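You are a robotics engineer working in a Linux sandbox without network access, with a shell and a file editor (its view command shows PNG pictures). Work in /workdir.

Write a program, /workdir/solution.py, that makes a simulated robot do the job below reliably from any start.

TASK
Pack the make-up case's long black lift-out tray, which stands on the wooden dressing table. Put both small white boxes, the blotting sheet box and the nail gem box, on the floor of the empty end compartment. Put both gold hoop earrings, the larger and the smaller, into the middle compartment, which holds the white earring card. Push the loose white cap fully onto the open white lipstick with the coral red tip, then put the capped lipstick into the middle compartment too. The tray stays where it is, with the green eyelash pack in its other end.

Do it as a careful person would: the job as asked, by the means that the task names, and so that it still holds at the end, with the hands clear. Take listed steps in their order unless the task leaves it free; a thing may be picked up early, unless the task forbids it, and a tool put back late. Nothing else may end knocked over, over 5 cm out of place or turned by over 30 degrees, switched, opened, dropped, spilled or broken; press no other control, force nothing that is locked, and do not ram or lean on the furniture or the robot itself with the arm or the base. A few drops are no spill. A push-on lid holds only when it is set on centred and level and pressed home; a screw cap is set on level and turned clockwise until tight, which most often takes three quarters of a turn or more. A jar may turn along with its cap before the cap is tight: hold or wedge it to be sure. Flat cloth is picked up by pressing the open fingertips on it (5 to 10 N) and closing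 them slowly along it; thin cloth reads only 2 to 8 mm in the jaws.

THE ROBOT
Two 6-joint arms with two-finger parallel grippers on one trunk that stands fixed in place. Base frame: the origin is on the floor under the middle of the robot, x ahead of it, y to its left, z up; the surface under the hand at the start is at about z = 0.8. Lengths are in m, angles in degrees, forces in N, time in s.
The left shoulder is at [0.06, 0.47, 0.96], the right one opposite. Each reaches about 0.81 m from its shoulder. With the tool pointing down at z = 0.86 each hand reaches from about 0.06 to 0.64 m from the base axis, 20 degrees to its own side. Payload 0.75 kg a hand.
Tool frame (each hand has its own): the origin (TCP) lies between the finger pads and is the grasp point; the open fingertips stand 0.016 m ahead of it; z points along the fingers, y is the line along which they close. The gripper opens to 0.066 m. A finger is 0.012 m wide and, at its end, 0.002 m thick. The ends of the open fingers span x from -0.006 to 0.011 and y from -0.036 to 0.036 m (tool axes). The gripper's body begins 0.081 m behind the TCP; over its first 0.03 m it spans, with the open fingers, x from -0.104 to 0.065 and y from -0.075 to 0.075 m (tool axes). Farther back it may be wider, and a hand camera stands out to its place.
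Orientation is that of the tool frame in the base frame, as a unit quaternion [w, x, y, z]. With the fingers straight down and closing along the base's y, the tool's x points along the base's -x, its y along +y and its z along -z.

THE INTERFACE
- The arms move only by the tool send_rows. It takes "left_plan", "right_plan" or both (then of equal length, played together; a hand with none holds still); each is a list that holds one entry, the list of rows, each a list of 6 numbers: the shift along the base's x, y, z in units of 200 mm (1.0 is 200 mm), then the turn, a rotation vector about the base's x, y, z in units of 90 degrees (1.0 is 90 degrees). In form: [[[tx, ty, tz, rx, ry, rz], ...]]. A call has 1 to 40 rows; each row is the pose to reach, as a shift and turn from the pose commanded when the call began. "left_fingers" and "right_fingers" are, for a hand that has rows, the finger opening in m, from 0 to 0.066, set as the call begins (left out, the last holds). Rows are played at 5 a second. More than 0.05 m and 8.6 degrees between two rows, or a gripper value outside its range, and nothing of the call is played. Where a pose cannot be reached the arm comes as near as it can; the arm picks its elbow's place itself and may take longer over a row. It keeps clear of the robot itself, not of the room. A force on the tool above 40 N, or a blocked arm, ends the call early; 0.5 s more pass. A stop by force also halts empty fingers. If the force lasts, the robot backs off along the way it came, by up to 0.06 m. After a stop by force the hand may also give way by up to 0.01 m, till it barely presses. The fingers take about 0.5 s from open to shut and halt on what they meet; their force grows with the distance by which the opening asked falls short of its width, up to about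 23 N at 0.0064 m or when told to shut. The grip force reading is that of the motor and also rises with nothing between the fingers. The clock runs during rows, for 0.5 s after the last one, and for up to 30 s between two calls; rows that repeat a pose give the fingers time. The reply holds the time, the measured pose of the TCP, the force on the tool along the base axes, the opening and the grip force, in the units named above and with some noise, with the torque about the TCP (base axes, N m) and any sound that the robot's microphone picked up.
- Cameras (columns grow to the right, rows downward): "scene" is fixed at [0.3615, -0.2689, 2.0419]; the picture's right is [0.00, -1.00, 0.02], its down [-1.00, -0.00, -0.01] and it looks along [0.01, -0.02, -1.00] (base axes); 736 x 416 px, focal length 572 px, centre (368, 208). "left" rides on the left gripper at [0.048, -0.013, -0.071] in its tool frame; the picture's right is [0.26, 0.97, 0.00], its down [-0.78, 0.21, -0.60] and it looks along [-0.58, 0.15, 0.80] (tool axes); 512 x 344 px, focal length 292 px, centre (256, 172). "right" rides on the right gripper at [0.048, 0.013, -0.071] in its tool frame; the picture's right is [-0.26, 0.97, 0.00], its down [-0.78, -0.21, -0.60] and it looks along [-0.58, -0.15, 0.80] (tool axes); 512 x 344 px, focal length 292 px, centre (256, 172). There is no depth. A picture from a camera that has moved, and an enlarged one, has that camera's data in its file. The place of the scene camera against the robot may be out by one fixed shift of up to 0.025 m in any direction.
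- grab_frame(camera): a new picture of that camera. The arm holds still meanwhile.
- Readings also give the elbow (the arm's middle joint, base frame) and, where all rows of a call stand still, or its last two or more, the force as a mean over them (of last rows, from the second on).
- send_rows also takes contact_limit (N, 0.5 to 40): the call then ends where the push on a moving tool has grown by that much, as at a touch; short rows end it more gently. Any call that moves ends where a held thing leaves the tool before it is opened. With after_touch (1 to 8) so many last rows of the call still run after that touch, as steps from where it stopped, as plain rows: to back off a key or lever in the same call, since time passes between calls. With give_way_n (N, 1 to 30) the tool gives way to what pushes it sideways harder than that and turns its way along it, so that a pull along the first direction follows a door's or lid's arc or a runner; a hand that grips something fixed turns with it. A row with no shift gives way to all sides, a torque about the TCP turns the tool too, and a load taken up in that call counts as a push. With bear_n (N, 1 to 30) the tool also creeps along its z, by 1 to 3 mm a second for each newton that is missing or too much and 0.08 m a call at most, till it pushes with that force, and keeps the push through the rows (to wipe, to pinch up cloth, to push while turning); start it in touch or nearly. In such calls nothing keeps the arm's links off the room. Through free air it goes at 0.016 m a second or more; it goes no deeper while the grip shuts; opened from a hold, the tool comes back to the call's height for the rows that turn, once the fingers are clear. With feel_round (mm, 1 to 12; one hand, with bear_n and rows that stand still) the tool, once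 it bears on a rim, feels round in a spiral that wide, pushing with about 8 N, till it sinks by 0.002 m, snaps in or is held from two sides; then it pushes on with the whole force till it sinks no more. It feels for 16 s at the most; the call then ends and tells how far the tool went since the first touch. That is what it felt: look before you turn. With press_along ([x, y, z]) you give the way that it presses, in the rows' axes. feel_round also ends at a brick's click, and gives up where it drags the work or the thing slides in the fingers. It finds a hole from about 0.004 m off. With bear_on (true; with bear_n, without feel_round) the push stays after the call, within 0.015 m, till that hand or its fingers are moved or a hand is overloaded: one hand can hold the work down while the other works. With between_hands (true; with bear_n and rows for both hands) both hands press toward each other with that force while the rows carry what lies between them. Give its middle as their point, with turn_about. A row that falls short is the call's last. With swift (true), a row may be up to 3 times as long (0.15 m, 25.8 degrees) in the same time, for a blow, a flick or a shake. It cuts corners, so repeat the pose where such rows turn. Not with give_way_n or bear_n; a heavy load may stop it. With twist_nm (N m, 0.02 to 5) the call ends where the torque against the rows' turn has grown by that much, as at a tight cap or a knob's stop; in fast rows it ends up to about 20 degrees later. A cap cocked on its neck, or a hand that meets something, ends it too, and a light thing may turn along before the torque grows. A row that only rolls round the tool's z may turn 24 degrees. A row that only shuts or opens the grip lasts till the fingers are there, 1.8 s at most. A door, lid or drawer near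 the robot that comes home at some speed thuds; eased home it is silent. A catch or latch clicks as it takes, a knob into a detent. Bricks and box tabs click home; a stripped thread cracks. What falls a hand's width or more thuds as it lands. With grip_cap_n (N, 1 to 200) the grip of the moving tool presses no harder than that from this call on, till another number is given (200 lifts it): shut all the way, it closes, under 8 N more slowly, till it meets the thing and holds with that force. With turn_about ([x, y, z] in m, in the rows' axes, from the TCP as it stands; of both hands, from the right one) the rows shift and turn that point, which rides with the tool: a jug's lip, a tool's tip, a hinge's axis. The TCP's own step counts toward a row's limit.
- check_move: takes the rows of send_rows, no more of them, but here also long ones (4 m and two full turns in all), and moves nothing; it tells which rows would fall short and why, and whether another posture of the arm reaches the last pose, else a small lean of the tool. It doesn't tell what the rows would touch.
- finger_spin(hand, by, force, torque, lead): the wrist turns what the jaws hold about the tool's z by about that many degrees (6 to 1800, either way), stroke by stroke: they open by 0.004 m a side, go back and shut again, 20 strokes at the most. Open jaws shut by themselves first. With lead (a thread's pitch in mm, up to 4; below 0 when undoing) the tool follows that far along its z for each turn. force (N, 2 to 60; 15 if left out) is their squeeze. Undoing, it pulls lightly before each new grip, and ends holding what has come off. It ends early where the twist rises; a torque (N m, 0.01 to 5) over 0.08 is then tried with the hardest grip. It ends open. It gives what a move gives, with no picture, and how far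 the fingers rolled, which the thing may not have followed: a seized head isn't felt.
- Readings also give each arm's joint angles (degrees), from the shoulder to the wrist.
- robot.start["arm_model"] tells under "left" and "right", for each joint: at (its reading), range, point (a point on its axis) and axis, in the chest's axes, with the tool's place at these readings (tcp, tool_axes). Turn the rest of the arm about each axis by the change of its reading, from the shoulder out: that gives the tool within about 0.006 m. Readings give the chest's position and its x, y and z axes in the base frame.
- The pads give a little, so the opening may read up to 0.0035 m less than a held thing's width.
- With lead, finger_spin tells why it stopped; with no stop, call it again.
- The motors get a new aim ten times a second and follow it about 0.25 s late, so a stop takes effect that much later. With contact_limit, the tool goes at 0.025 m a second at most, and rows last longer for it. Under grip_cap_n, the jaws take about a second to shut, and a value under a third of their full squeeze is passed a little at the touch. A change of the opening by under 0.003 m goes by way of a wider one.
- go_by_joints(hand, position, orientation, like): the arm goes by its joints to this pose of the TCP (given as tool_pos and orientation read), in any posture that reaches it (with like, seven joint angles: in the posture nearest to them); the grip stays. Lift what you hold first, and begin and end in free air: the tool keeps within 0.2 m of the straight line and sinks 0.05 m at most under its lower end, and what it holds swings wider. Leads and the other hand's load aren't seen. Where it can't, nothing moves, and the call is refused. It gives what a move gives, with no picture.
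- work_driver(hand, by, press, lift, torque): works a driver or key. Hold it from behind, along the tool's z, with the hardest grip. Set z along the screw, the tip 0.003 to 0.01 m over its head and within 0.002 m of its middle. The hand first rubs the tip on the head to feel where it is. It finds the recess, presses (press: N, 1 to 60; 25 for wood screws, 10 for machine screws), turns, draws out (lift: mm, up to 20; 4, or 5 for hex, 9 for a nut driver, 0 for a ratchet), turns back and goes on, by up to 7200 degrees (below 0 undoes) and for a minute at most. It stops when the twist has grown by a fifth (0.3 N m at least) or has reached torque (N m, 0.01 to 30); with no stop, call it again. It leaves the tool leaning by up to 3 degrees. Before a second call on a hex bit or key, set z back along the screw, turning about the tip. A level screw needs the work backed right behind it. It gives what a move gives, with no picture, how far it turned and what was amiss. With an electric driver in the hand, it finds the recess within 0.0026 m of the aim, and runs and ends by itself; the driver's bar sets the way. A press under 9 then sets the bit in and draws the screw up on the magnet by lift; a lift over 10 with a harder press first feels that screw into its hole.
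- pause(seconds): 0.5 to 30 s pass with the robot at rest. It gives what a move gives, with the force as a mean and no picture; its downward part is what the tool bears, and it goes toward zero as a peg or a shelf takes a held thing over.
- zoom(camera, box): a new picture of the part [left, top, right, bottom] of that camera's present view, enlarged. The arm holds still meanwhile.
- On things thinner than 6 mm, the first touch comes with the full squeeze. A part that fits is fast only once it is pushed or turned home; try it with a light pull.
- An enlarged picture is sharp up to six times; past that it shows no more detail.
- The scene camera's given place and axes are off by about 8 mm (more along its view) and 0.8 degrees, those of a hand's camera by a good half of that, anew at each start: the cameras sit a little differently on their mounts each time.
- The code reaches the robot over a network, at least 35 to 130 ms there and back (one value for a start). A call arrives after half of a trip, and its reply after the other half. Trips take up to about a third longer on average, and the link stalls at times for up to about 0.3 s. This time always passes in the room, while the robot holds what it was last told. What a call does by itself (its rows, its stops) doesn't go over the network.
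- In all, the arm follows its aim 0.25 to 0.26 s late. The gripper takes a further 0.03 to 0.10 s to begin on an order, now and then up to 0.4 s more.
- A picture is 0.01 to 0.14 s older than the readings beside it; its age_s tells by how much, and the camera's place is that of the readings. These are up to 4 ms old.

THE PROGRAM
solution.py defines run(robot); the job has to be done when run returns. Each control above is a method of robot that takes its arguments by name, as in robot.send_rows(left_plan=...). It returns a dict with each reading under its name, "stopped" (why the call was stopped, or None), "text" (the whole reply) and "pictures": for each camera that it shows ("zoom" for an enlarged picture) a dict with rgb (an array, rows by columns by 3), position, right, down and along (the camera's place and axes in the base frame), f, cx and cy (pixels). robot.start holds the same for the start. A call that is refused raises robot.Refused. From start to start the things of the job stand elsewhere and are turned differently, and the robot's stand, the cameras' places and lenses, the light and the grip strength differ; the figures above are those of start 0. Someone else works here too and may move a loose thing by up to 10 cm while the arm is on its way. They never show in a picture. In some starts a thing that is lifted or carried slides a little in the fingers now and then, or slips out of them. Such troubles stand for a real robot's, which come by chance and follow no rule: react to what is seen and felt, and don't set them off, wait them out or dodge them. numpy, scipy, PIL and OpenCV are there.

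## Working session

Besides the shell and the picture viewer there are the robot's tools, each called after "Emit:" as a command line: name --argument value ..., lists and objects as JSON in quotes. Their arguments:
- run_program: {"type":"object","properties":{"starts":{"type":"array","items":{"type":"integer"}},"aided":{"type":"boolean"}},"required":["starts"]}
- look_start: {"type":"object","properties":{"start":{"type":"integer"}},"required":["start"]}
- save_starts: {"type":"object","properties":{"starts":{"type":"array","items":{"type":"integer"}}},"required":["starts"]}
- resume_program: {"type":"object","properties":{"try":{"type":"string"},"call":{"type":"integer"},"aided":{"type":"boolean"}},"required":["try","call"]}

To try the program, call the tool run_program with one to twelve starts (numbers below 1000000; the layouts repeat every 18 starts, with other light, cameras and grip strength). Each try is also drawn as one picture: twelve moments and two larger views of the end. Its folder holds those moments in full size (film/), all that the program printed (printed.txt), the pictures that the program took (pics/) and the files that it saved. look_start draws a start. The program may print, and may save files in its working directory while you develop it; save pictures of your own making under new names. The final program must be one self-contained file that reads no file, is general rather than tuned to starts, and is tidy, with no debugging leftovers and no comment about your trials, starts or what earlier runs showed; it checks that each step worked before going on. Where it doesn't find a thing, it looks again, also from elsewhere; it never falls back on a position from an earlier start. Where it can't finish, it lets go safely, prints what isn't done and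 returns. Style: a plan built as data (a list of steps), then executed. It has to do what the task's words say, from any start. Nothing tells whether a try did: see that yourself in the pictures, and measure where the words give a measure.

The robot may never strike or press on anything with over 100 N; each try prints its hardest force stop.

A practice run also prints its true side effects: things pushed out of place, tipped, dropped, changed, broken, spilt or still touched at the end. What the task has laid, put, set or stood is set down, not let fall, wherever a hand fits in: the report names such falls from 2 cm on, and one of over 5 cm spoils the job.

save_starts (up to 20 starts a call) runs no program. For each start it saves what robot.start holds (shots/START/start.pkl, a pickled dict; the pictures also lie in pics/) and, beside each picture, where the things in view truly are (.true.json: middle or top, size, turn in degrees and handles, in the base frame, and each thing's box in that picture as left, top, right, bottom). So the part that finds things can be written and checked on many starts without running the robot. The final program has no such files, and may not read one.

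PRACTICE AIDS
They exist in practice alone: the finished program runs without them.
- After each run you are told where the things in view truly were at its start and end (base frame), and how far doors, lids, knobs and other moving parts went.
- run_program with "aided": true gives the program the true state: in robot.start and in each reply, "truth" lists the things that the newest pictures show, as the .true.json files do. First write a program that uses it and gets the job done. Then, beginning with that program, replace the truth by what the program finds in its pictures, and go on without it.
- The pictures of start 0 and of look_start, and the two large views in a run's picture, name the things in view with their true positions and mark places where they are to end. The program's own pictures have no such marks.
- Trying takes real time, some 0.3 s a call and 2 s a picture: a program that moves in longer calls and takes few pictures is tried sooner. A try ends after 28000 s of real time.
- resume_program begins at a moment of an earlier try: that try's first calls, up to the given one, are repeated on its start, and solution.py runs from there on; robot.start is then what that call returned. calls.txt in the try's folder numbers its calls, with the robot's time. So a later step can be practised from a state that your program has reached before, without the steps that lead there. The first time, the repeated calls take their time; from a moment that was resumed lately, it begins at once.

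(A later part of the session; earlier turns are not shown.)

View /tmp/m0.png

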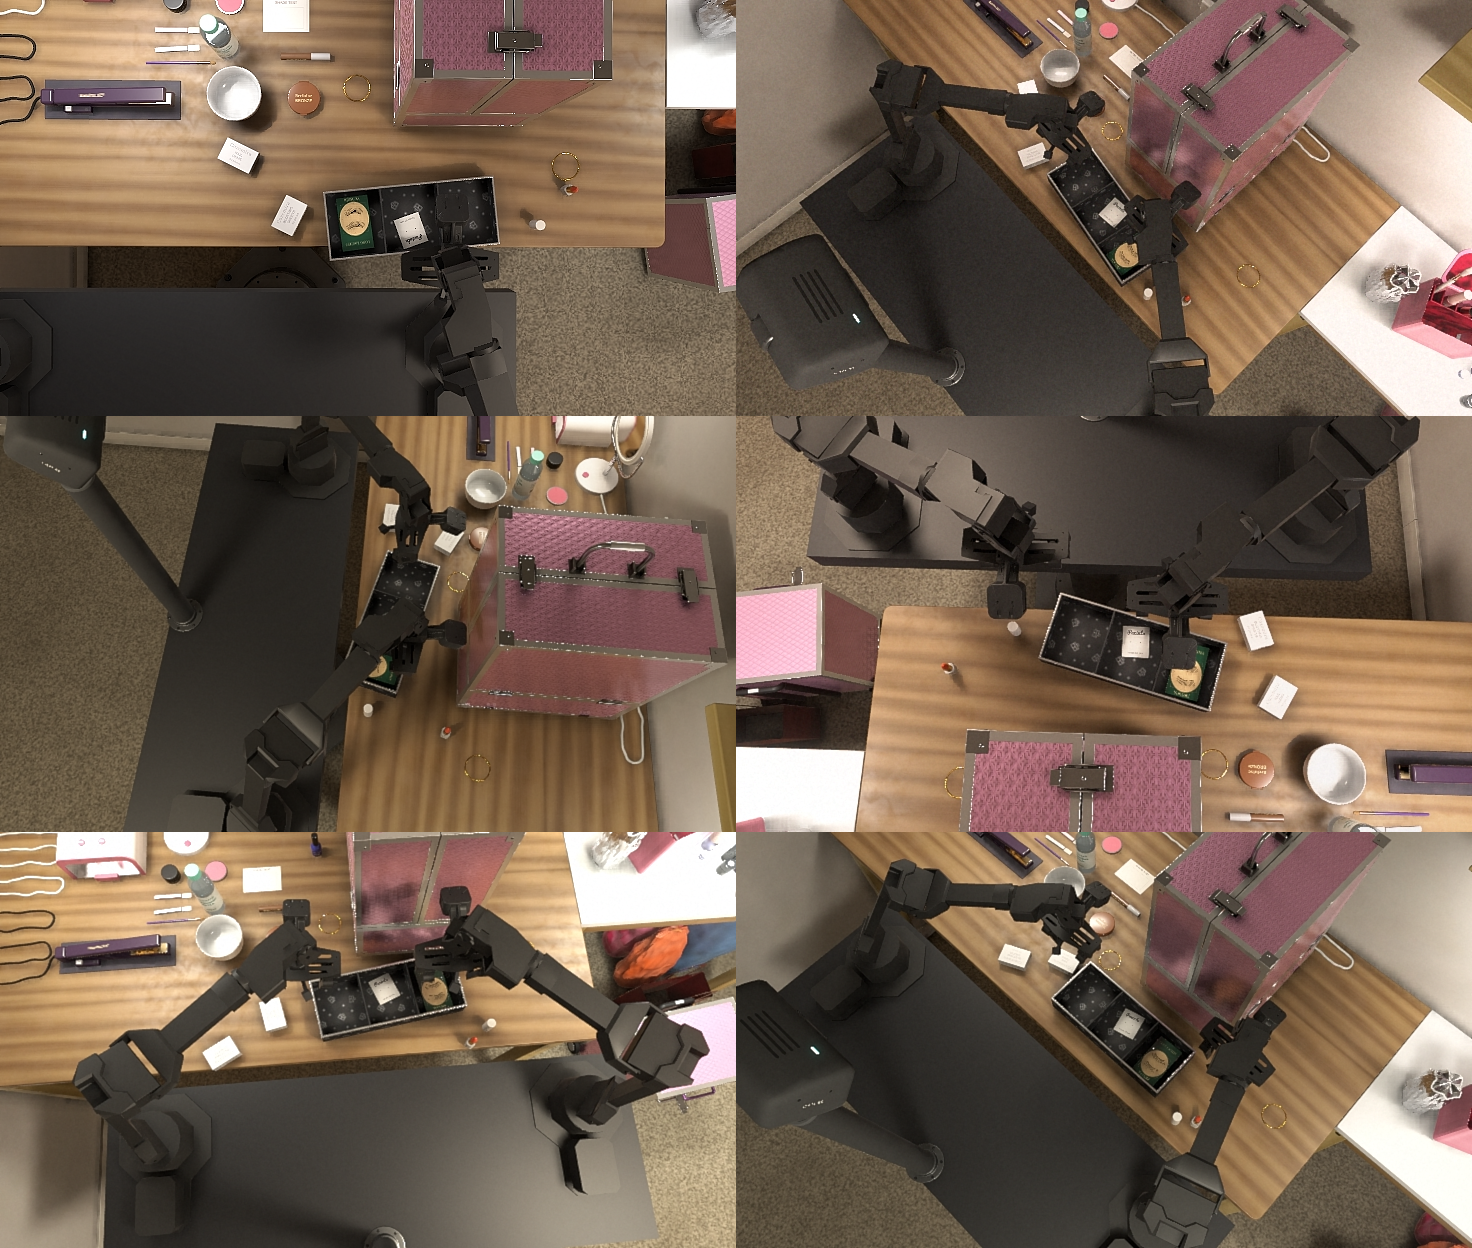

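View /tmp/m1.png

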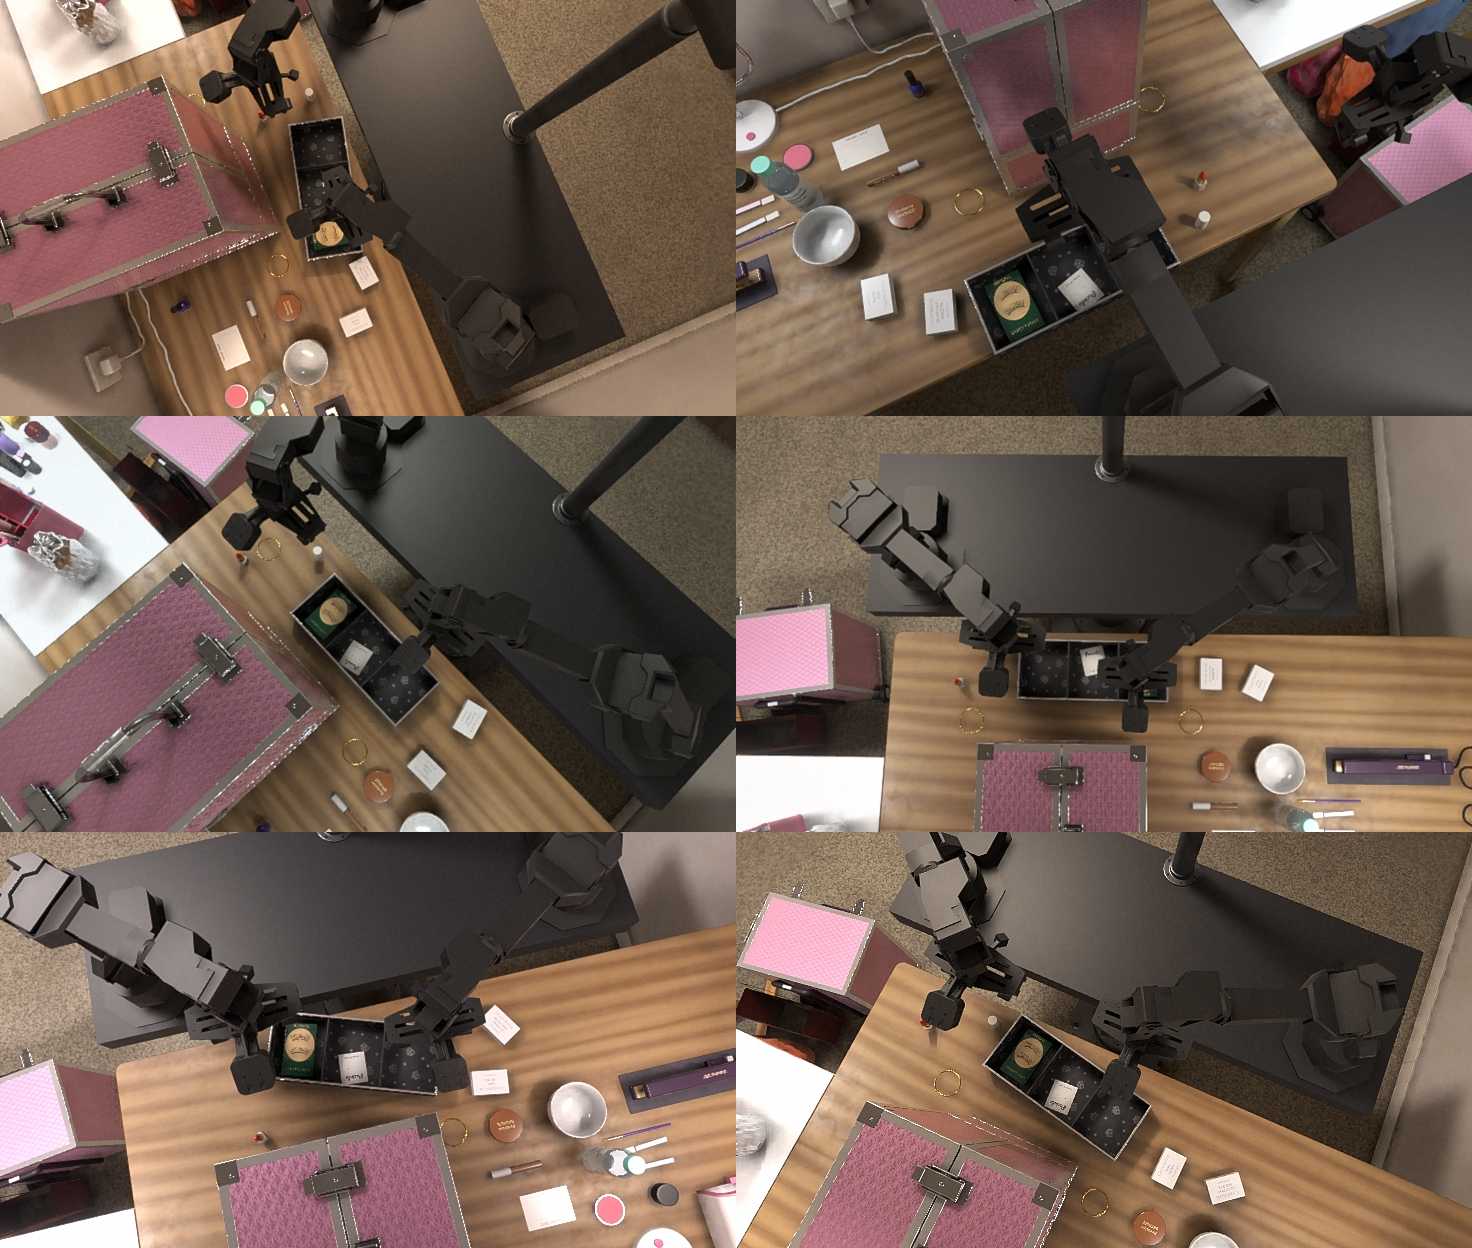

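View /tmp/m2.png

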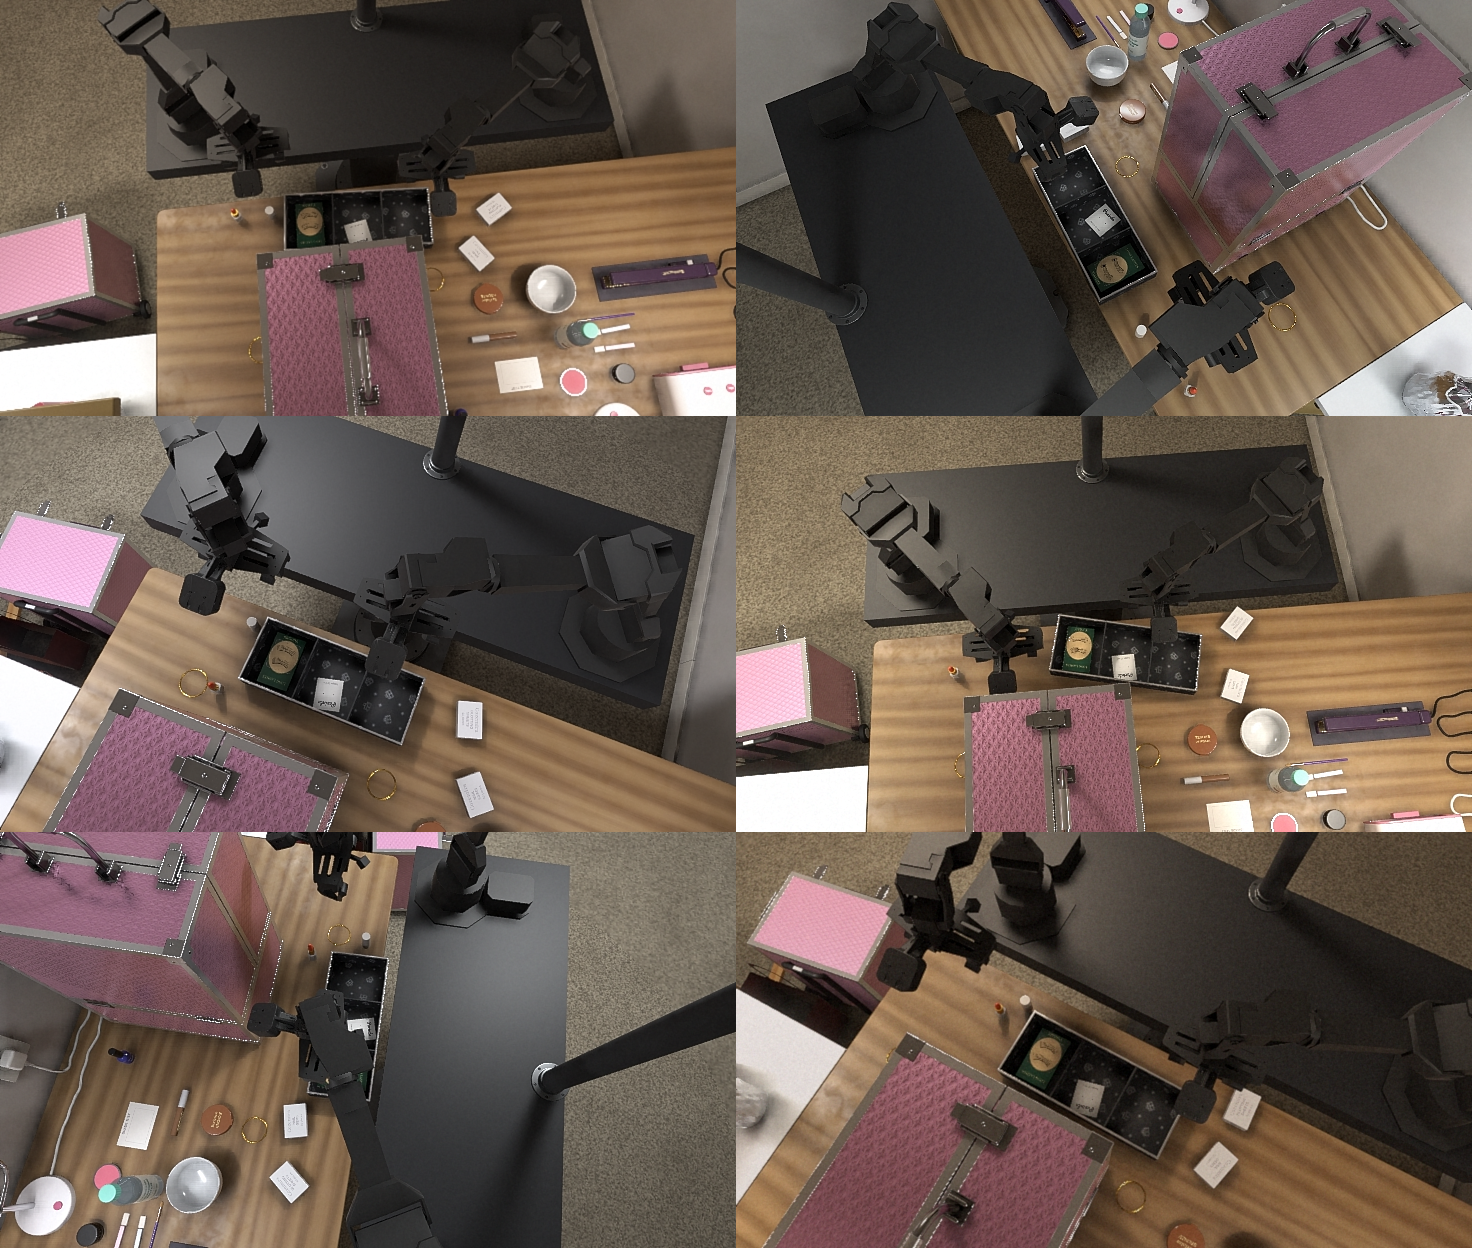

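```bash
cd /workdir && python3 -c "
from PIL import Image
import numpy as np
ims=[np.array(Image.open(f'shots/{s}/pics/000_{c}.png').convert('RGB')) for s,c in [(0,'right'),(1,'right'),(1,'left'),(2,'right'),(3,'left'),(5,'right'),(8,'right'),(13,'right'),(17,'right')]]
Image.fromarray(np.vstack([np.hstack(ims[i:i+3]) for i in (0,3,6)])).save(f'/tmp/m0.png')
import json,collections
names=collections.defaultdict(list)
import glob
for s in range(18):
    T={}
    for c in ('scene','left','right'):
        for x in json.load(open(f'shots/{s}/pics/000_{c}.true.json'))['things']:
            T[x['name']]=x
    cap=np.array(T['lipstick cap']['centre']) if 'lipstick cap' in T else None
    for n,x in T.items():
        if cap is not None and 'centre' in x: names[n].append((s,np.round(np.array(x['centre'])-[cap[0],cap[1],0],3).tolist(),x.get('size')))
for n,v in names.items(): print(n,len(v),v[0],v[-1])
"; pip list 2>/dev/null
```

```text
blotting sheet box 17 (0, [0.018, 0.529, 0.811], [0.074, 0.05, 0.022]) (17, [-0.012, 0.491, 0.811], [0.074, 0.05, 0.022])
nail gem box 17 (0, [0.145, 0.638, 0.811], [0.074, 0.05, 0.022]) (17, [0.114, 0.49, 0.811], [0.074, 0.05, 0.022])
hoop earring 17 (0, [0.294, 0.386, 0.802], [0.06, 0.06, 0.003]) (17, [0.243, 0.372, 0.802], [0.06, 0.06, 0.003])
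lipstick 17 (0, [0.075, -0.069, 0.833], [0.02, 0.02, 0.067]) (17, [0.039, -0.04, 0.833], [0.02, 0.02, 0.067])
lift-out tray 17 (0, [0.014, 0.271, 0.826], [0.356, 0.143, 0.052]) (17, [0.086, 0.207, 0.826], [0.356, 0.143, 0.052])
earring card 17 (0, [-0.014, 0.268, 0.803], [0.056, 0.066, 0.001]) (17, [0.114, 0.207, 0.803], [0.056, 0.066, 0.001])
false eyelash pack 17 (0, [0.002, 0.389, 0.812], [0.068, 0.115, 0.018]) (17, [0.084, 0.088, 0.812], [0.068, 0.115, 0.018])
straightener switch 1 (0, [0.242, 0.995, 0.82], None) (0, [0.242, 0.995, 0.82], None)
lipstick cap 17 (0, [0.0, 0.0, 0.823], [0.021, 0.021, 0.047]) (17, [0.0, 0.0, 0.823], [0.021, 0.021, 0.047])
hair straightener plug 1 (0, [0.33, 1.338, 0.95], [0.036, 0.04, 0.043]) (0, [0.33, 1.338, 0.95], [0.036, 0.04, 0.043])
hair straightener cord 1 (0, [0.309, 1.206, 0.809], None) (0, [0.309, 1.206, 0.809], None)
hair straightener 1 (0, [0.258, 0.911, 0.822], [0.272, 0.047, 0.036]) (0, [0.258, 0.911, 0.822], [0.272, 0.047, 0.036])
straightener arm 1 (0, [0.265, 0.894, 0.848], None) (0, [0.265, 0.894, 0.848], None)
make-up case left latch 14 (1, [0.262, 0.166, 1.267], None) (17, [0.262, 0.166, 1.267], None)
bronzer compact lid 14 (1, [0.27, 0.5, 0.813], None) (17, [0.27, 0.5, 0.813], None)
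bronzer compact 12 (1, [0.27, 0.5, 0.804], [0.07, 0.07, 0.009]) (17, [0.27, 0.5, 0.804], [0.07, 0.07, 0.009])
make-up case plain lid 12 (1, [0.402, 0.071, 1.139], None) (17, [0.402, 0.071, 1.139], None)
make-up case handle lid 11 (1, [0.402, 0.268, 1.14], None) (16, [0.402, 0.268, 1.14], None)
make-up case 1 (2, [0.402, 0.168, 0.965], [0.38, 0.278, 0.33]) (2, [0.402, 0.168, 0.965], [0.38, 0.278, 0.33])
make-up case upper plain-side tray 4 (3, [0.402, 0.107, 1.045], None) (11, [0.402, 0.107, 1.045], None)
rinsing bowl 2 (4, [0.27, 0.64, 0.828], [0.112, 0.109, 0.056]) (5, [0.27, 0.64, 0.828], [0.112, 0.109, 0.056])
brow gel cap 3 (4, [0.36, 0.491, 0.808], [0.015, 0.015, 0.093]) (12, [0.36, 0.491, 0.808], [0.015, 0.015, 0.093])
eyeshadow palette lid 4 (8, [0.336, 0.108, 1.052], None) (17, [0.336, 0.108, 1.052], None)
```

View /tmp/m0.png

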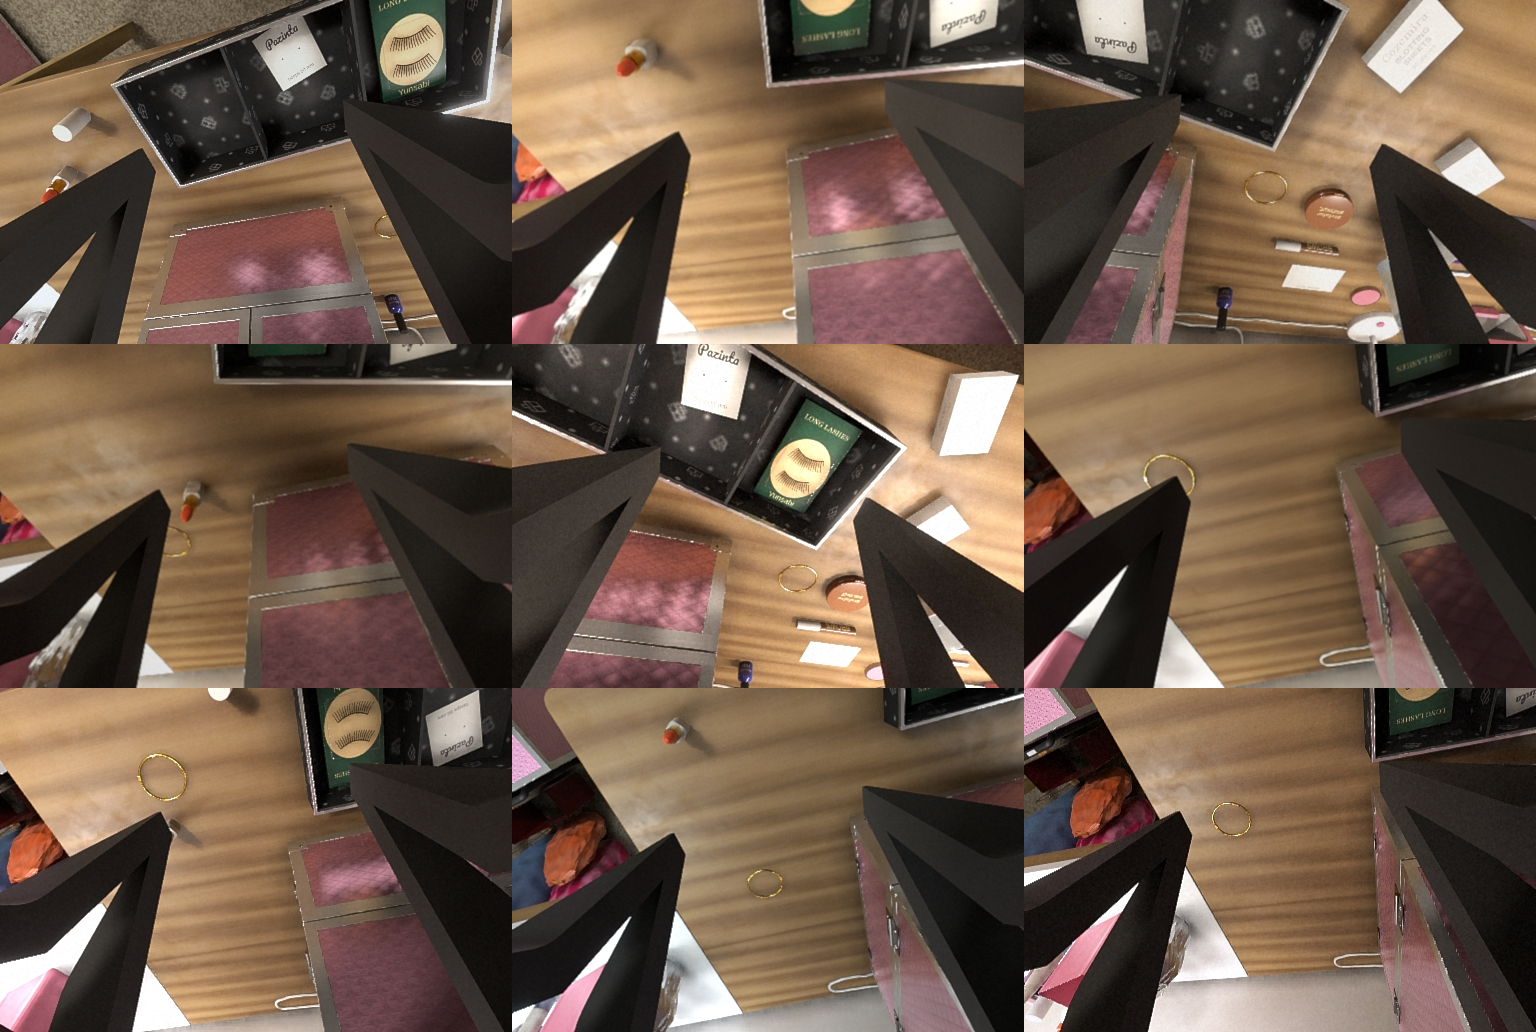

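```bash
cd /workdir && cat > solution.py <<'E'
import time, pickle, numpy as np
from scipy.spatial.transform import Rotation as Rot
LOG=[]
def run(robot):
    print([m for m in dir(robot) if not m.startswith('_')])
    def call(name, **k):
        t=time.time(); r=getattr(robot,name)(**k)
        print('>>',name,{a:b for a,b in k.items() if 'plan' not in a},'real %.1f'%(time.time()-t),'pics',list(r.get('pictures',{})), 'keys',[x for x in r if x not in robot.start])
        print(r['text']); LOG.append((name,k,r)); return r
    LOG.append(('start',{},robot.start))
    print(robot.start.keys())
    r=call('grab_frame',camera='right')
    r=call('zoom',camera='right',box=[100,80,228,166]); print({k:(v.shape if k=='rgb' else v) for k,v in r['pictures']['zoom'].items()})
    r=call('zoom',camera='scene',box=[500,140,620,240]); print({k:(v.shape if k=='rgb' else v) for k,v in r['pictures']['zoom'].items()})
    rows=[[0.3*i/8,-1.2*i/8,-0.5*i/8,0,0,0] for i in range(1,9)]
    r=call('check_move',right_plan=[rows])
    r=call('send_rows',right_plan=[rows])
    r=call('pause',seconds=1)
    r=call('grab_frame',camera='right')
    for op in (0.05,0.03,0.015,0.0):
        r=call('send_rows',right_plan=[[[0]*6]*3],right_fingers=op)
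        r=call('grab_frame',camera='right')
    r=call('zoom',camera='right',box=[180,60,330,200])
    for i in range(5):
        r=call('send_rows',right_plan=[[[0.01,0,0,0,0,0]]*2])
    for i in range(5):
        r=call('send_rows',right_plan=[[[0,0.01,0,0,0,0]]*2])
    for i in range(5):
        r=call('send_rows',right_plan=[[[0,0,0.01,0,0,0]]*2])
    for i in range(5):
        r=call('send_rows',right_plan=[[[0,0,-0.01,0,0,0]]*2])
    r=call('grab_frame',camera='scene')
    pickle.dump(LOG,open('log.pkl','wb'))
E
```

```text
(no output)
```

Emit:
run_program --starts '[0]' --aided true

```text
start 0: the program ran to its end; ended at 32 s after 37 calls; force stops 0; side effects: none; picture: runs/002_start0/film.png
truly, at the start (base frame, m): blotting sheet box middle [0.338, -0.121, 0.811], turned -26.0 degrees; lift-out tray card compartment top [0.346, -0.497, 0.803], turned 96.0 degrees; nail gem box middle [0.465, -0.012, 0.811], turned -116.0 degrees; hoop earring middle [0.447, -0.719, 0.802], turned 176.0 degrees; lift-out tray jewellery compartment top [0.334, -0.379, 0.803], turned 96.0 degrees; hoop earring middle [0.614, -0.264, 0.802], turned 33.0 degrees; lipstick middle [0.395, -0.719, 0.833], turned -56.0 degrees; lift-out tray middle [0.334, -0.379, 0.826], turned 96.0 degrees; earring card middle [0.306, -0.382, 0.803], turned 110.0 degrees; false eyelash pack middle [0.322, -0.261, 0.812], turned 98.0 degrees; straightener switch middle [0.562, 0.345, 0.82], slid to 0.0 (shut 0.0, open 0.01); lipstick cap middle [0.32, -0.65, 0.823], turned -90.0 degrees; hair straightener plug middle [0.65, 0.688, 0.95], turned 0.0 degrees; hair straightener cord middle [0.629, 0.556, 0.809]; hair straightener middle [0.578, 0.261, 0.822],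 turned -90.0 degrees; straightener arm middle [0.585, 0.244, 0.848], turned to -0.0 degrees (shut 0.0, open 7.0)
truly, at the end (base frame, m): blotting sheet box middle [0.338, -0.121, 0.811], turned -26.0 degrees; lift-out tray card compartment top [0.346, -0.497, 0.803], turned 96.0 degrees; nail gem box middle [0.465, -0.012, 0.811], turned -116.0 degrees; hoop earring middle [0.447, -0.719, 0.802], turned 176.0 degrees; lift-out tray jewellery compartment top [0.334, -0.379, 0.803], turned 96.0 degrees; hoop earring middle [0.614, -0.264, 0.802], turned 33.0 degrees; lipstick middle [0.395, -0.719, 0.833], turned -56.0 degrees; lipstick cap middle [0.32, -0.65, 0.823], turned -90.0 degrees; lift-out tray middle [0.334, -0.379, 0.826], turned 96.0 degrees; earring card middle [0.306, -0.382, 0.803], turned 110.0 degrees; straightener switch middle [0.562, 0.345, 0.82], slid to 0.0 (shut 0.0, open 0.01); eyeshadow palette lid middle [0.656, -0.542, 1.052], turned to -0.0 degrees (shut 0.0, open 120.0); hair straightener plug middle [0.65, 0.688, 0.95], turned 0.0 degrees; hair straightener cord middle [0.629, 0.556, 0.809]; hair straightener middle [0.578, 0.261, 0.822], turned -90.0 degrees; straightener arm middle [0.585, 0.244, 0.848], turned to -0.0 degrees (shut 0.0, open 7.0)
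truly, parts that move: straightener switch slides from 0 (shut) to 10 (open) mm: 0 at the start, 0 to 0 on the way, 0 at the end; straightener arm turns from 0 (shut) to 7 (open) degrees: -0 at the start, -0 to -0 on the way, -0 at the end; eyeshadow palette lid turns from 0 (shut) to 120 (open) degrees: -0 at the start, -0 to -0 on the way, -0 at the end
, 0.0, 1.0, 0.0]
left_contact_force: [0.0, -0.9, 0.0]
left_moment: [-0.02, 0.02, -0.01]
left_opening: 0.066
left_finger_force: 0.1
left_joint angles: [-0.1, -4.0, 0.0, 94.0, 0.0, 90.7, -0.2]
left_elbow: [0.098, 0.4701, 1.263]
right_tool_pos: [0.3318, -0.6395, 0.9693]
right_orientation: [-0.008, -0.002, 1.0, 0.008]
right_contact_force: [8.2, -4.5, 2.5]
right_moment: [0.15, 0.33, 0.0]
right_opening: 0.0
right_finger_force: 18.6
right_joint angles: [-32.1, -3.8, 0.0, 112.0, 0.2, 73.0, -32.4]
right_elbow: [0.0941, -0.4909, 1.263]
right joints allow a turn about the tool's z of: [200.0, -140.0]
chest position: [0.0001, -0.0, 0.96]
chest axes: [[1.0, 0.0, 0.0], [0.0, 1.0, 0.0], [0.0, 0.0, 1.0]]
>> send_rows {} real 1.3 pics [] keys ["right joints allow a turn about the tool's z of"]
time: 30.6
left_tool_pos: [0.3961, 0.4707, 1.0638]
left_orientation: [-0.005, 0.0, 1.0, 0.0]
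left_contact_force: [-0.4, -0.7, 0.3]
left_moment: [0.0, 0.02, 0.04]
left_opening: 0.066
left_finger_force: 0.0
left_joint angles: [-0.1, -4.0, 0.0, 94.0, 0.0, 90.7, -0.2]
left_elbow: [0.098, 0.4701, 1.263]
right_tool_pos: [0.3321, -0.64, 0.9686]
right_orientation: [-0.006, -0.002, 1.0, 0.006]
right_contact_force: [8.3, -5.4, 5.1]
right_moment: [0.2, 0.31, -0.01]
right_opening: 0.0
right_finger_force: 18.3
right_joint angles: [-32.1, -3.8, 0.0, 112.2, 0.2, 72.6, -32.4]
right_elbow: [0.0941, -0.4909, 1.263]
right joints allow a turn about the tool's z of: [200.0, -140.0]
chest position: [0.0001, -0.0, 0.96]
chest axes: [[1.0, 0.0, 0.0], [0.0, 1.0, 0.0], [0.0, 0.0, 1.0]]
>> send_rows {} real 1.2 pics [] keys ["right joints allow a turn about the tool's z of"]
time: 31.7
left_tool_pos: [0.3962, 0.4707, 1.0638]
left_orientation: [-0.005, 0.0, 1.0, 0.0]
left_contact_force: [0.3, 0.6, 0.1]
left_moment: [-0.03, 0.0, 0.01]
left_opening: 0.066
left_finger_force: 0.0
left_joint angles: [-0.1, -4.0, 0.0, 94.0, 0.0, 90.7, -0.2]
left_elbow: [0.098, 0.4701, 1.263]
right_tool_pos: [0.3319, -0.6393, 0.9671]
right_orientation: [-0.006, -0.002, 1.0, 0.006]
right_contact_force: [9.5, -5.9, 5.6]
right_moment: [0.12, 0.32, 0.01]
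right_opening: 0.0
right_finger_force: 18.0
right_joint angles: [-32.1, -3.8, 0.0, 112.5, 0.2, 72.2, -32.4]
right_elbow: [0.0941, -0.4909, 1.263]
right joints allow a turn about the tool's z of: [200.0, -140.0]
chest position: [0.0001, -0.0, 0.96]
chest axes: [[1.0, 0.0, 0.0], [0.0, 1.0, 0.0], [0.0, 0.0, 1.0]]
>> grab_frame {'camera': 'scene'} real 1.2 pics ['scene'] keys ['taken']
taken
```

```bash
cd /workdir; ls runs runs/002_start0 runs/002_start0/pics; cat runs/002_start0/calls.txt | head -50; grep -v '^left_\|^chest' runs/002_start0/printed.txt | head -130
```

```text
runs:
002_start0

runs/002_start0:
calls.txt
film
film.png
log.pkl
pics
printed.txt
solution.py

runs/002_start0/pics:
000_left.json
000_left.png
000_right.json
000_right.png
000_scene.json
000_scene.png
001_right.json
001_right.png
002_zoom.json
002_zoom.png
003_zoom.json
003_zoom.png
007_right.json
007_right.png
010_right.json
010_right.png
012_right.json
012_right.png
014_right.json
014_right.png
016_right.json
016_right.png
017_zoom.json
017_zoom.png
042_scene.json
042_scene.png
1 0.1 s grab_frame
2 0.3 s zoom
3 0.4 s zoom
4 0.5 s check_move
5 2.8 s send_rows
6 4.4 s pause
7 4.5 s grab_frame
8 6.0 s send_rows
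9 6.1 s grab_frame
10 7.5 s send_rows
11 7.6 s grab_frame
12 9.1 s send_rows
13 9.2 s grab_frame
14 10.6 s send_rows
15 10.8 s grab_frame
16 10.9 s zoom
17 11.9 s send_rows
18 12.9 s send_rows
19 14.0 s send_rows
20 15.1 s send_rows
21 16.1 s send_rows
22 17.1 s send_rows
23 18.2 s send_rows
24 19.3 s send_rows
25 20.3 s send_rows
26 21.3 s send_rows
27 22.4 s send_rows
28 23.4 s send_rows
29 24.4 s send_rows
30 25.5 s send_rows
31 26.5 s send_rows
32 27.5 s send_rows
33 28.6 s send_rows
34 29.6 s send_rows
35 30.6 s send_rows
36 31.7 s send_rows
37 31.8 s grab_frame
['Refused', 'start']
dict_keys(['stopped', 'text', 'time', 'left_tool_pos', 'left_orientation', 'left_contact_force', 'left_moment', 'left_opening', 'left_finger_force', 'left_joint angles', 'left_elbow', 'right_tool_pos', 'right_orientation', 'right_contact_force', 'right_moment', 'right_opening', 'right_finger_force', 'right_joint angles', 'right_elbow', 'chest position', 'chest axes', 'truth', 'pictures', 'arm_model'])
>> grab_frame {'camera': 'right'} real 1.2 pics ['right'] keys ['taken']
taken
>> zoom {'camera': 'right', 'box': [100, 80, 228, 166]} real 0.7 pics ['zoom'] keys ['4.00 times; it has an f, cx and cy of its own']
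4.00 times; it has an f, cx and cy of its own
{'position': array([ 0.2139, -0.3974,  1.1412]), 'right': array([ 0.2542,  0.9672, -0.0013]), 'down': array([ 0.7791, -0.2039,  0.5927]), 'along': array([ 0.573 , -0.1516, -0.8053]), 'f': 1169.7, 'cx': 624.0, 'cy': 368.0, 'age_s': 0.049, 'rgb': (344, 512, 3)}
>> zoom {'camera': 'scene', 'box': [500, 140, 620, 240]} real 0.8 pics ['zoom'] keys ['4.16 times; it has an f, cx and cy of its own']
4.16 times; it has an f, cx and cy of its own
{'position': array([ 0.3615, -0.2689,  2.0419]), 'right': array([ 0.    , -0.9998,  0.0175]), 'down': array([-9.999e-01, -2.000e-04, -1.000e-02]), 'along': array([ 0.01  , -0.0175, -0.9998]), 'f': 2377.3, 'cx': -430.7, 'cy': 282.9, 'age_s': 0.052, 'rgb': (416, 736, 3)}
>> check_move {} real 0.4 pics [] keys ['every row is in reach']
every row is in reach
>> send_rows {} real 2.5 pics [] keys ["right joints allow a turn about the tool's z of"]
time: 2.8
right_tool_pos: [0.3178, -0.6457, 0.9692]
right_orientation: [-0.006, -0.002, 1.0, 0.003]
right_contact_force: [-10.7, 8.1, -3.0]
right_moment: [0.14, 0.37, 0.02]
right_opening: 0.066
right_finger_force: 0.0
right_joint angles: [-34.2, -5.5, 0.0, 114.0, 0.0, 72.4, -34.5]
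right_elbow: [0.085, -0.487, 1.2641]
right joints allow a turn about the tool's z of: [210.0, -140.0]
>> pause {'seconds': 1} real 1.4 pics [] keys ['left_mean force', 'right_mean force']
time: 4.4
right_tool_pos: [0.3188, -0.6469, 0.9693]
right_orientation: [-0.005, -0.002, 1.0, 0.003]
right_contact_force: [-9.7, 7.6, -2.0]
right_mean force: [-10.42, 7.84, -2.11]
right_moment: [0.1, 0.33, 0.05]
right_opening: 0.066
right_finger_force: 0.1
right_joint angles: [-34.4, -5.3, 0.0, 113.8, 0.0, 72.3, -34.6]
right_elbow: [0.086, -0.488, 1.2639]
>> grab_frame {'camera': 'right'} real 1.0 pics ['right'] keys ['taken']
taken
>> send_rows {'right_fingers': 0.05} real 1.6 pics [] keys ['left_mean force', 'right_mean force', "right joints allow a turn about the tool's z of"]
time: 6.0
right_tool_pos: [0.3192, -0.6475, 0.969]
right_orientation: [-0.003, -0.002, 1.0, 0.007]
right_contact_force: [-10.2, 8.0, -0.6]
right_mean force: [-9.8, 7.88, -2.1]
right_moment: [0.08, 0.31, 0.0]
right_opening: 0.05
right_finger_force: 0.0
right_joint angles: [-34.7, -5.1, 0.0, 113.7, 0.4, 72.3, -35.0]
right_elbow: [0.087, -0.488, 1.2641]
right joints allow a turn about the tool's z of: [210.0, -140.0]
>> grab_frame {'camera': 'right'} real 1.4 pics ['right'] keys ['taken']
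taken
>> send_rows {'right_fingers': 0.03} real 1.6 pics [] keys ['left_mean force', 'right_mean force', "right joints allow a turn about the tool's z of"]
time: 7.5
right_tool_pos: [0.3195, -0.6478, 0.9692]
right_orientation: [-0.004, -0.002, 1.0, 0.006]
right_contact_force: [-9.8, 6.1, -2.5]
right_mean force: [-9.32, 6.24, -3.38]
right_moment: [-0.01, -0.22, -0.04]
right_opening: 0.03
right_finger_force: 0.2
right_joint angles: [-34.7, -5.1, 0.0, 113.6, 0.3, 72.3, -35.0]
right_elbow: [0.087, -0.4891, 1.2639]
right joints allow a turn about the tool's z of: [210.0, -140.0]
>> grab_frame {'camera': 'right'} real 0.8 pics ['right'] keys ['taken']
taken
>> send_rows {'right_fingers': 0.015} real 1.6 pics [] keys ['left_mean force', 'right_mean force', "right joints allow a turn about the tool's z of"]
time: 9.1
right_tool_pos: [0.3197, -0.6481, 0.9695]
right_orientation: [-0.004, -0.002, 1.0, 0.005]
right_contact_force: [-8.2, 4.8, -1.1]
right_mean force: [-8.29, 4.95, -1.09]
right_moment: [0.14, 0.02, -0.01]
right_opening: 0.0152
right_finger_force: 0.0
right_joint angles: [-34.7, -5.1, 0.0, 113.5, 0.3, 72.3, -35.0]
right_elbow: [0.087, -0.4891, 1.2639]
right joints allow a turn about the tool's z of: [210.0, -140.0]
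>> grab_frame {'camera': 'right'} real 0.9 pics ['right'] keys ['taken']
taken
>> send_rows {'right_fingers': 0.0} real 1.6 pics [] keys ['left_mean force', 'right_mean force', "right joints allow a turn about the tool's z of"]
time: 10.6
right_tool_pos: [0.3198, -0.6484, 0.9697]
right_orientation: [-0.004, -0.002, 1.0, 0.005]
right_contact_force: [-8.3, 4.8, -1.2]
right_mean force: [-8.04, 4.95, -1.21]
right_moment: [0.16, 0.06, 0.0]
right_opening: 0.0
right_finger_force: 18.4
right_joint angles: [-34.6, -5.1, 0.0, 113.5, 0.2, 72.2, -35.0]
right_elbow: [0.087, -0.4891, 1.2639]
right joints allow a turn about the tool's z of: [210.0, -140.0]
>> grab_frame {'camera': 'right'} real 0.9 pics ['right'] keys ['taken']
taken
>> zoom {'camera': 'right', 'box': [180, 60, 330, 200]} real 0.7 pics ['zoom'] keys ['2.46 times; it has an f, cx and cy of its own']
2.46 times; it has an f, cx and cy of its own
>> send_rows {} real 1.3 pics [] keys ["right joints allow a turn about the tool's z of"]
time: 11.9
right_tool_pos: [0.3211, -0.6473, 0.9688]
right_orientation: [-0.004, -0.002, 1.0, 0.005]
right_contact_force: [-12.2, 7.2, -3.8]
right_moment: [0.05, -0.04, -0.04]
right_opening: 0.0
right_finger_force: 17.6
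right_joint angles: [-34.4, -4.9, 0.0, 113.4, 0.2, 72.2, -34.7]
right_elbow: [0.0881, -0.489, 1.2641]
right joints allow a turn about the tool's z of: [210.0, -140.0]
>> send_rows {} real 2.1 pics [] keys ["right joints allow a turn about the tool's z of"]
time: 12.9
right_tool_pos: [0.3234, -0.6475, 0.9692]
right_orientation: [-0.004, -0.002, 1.0, 0.005]
right_contact_force: [-10.7, 7.3, -4.9]
right_moment: [-0.03, -0.22, -0.01]
right_opening: 0.0
right_finger_force: 18.5
right_joint angles: [-34.1, -4.6, 0.0, 113.0, 0.2, 72.2, -34.4]
right_elbow: [0.0889, -0.49, 1.264]
right joints allow a turn about the tool's z of: [210.0, -140.0]
>> send_rows {} real 1.3 pics [] keys ["right joints allow a turn about the tool's z of"]
time: 14.0
right_tool_pos: [0.3245, -0.6472, 0.9684]
right_orientation: [-0.004, -0.002, 1.0, 0.005]
right_contact_force: [-11.7, 7.0, -3.0]
right_moment: [0.09, -0.02, -0.01]
right_opening: 0.0
right_finger_force: 18.7
right_joint angles: [-34.0, -4.3, 0.0, 112.9, 0.2, 72.3, -34.3]
right_elbow: [0.09, -0.491, 1.264]
right joints allow a turn about the tool's z of: [210.0, -140.0]
>> send_rows {} real 1.2 pics [] keys ["right joints allow a turn about the tool's z of"]
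time: 15.1
right_tool_pos: [0.3266, -0.6476, 0.9685]
```

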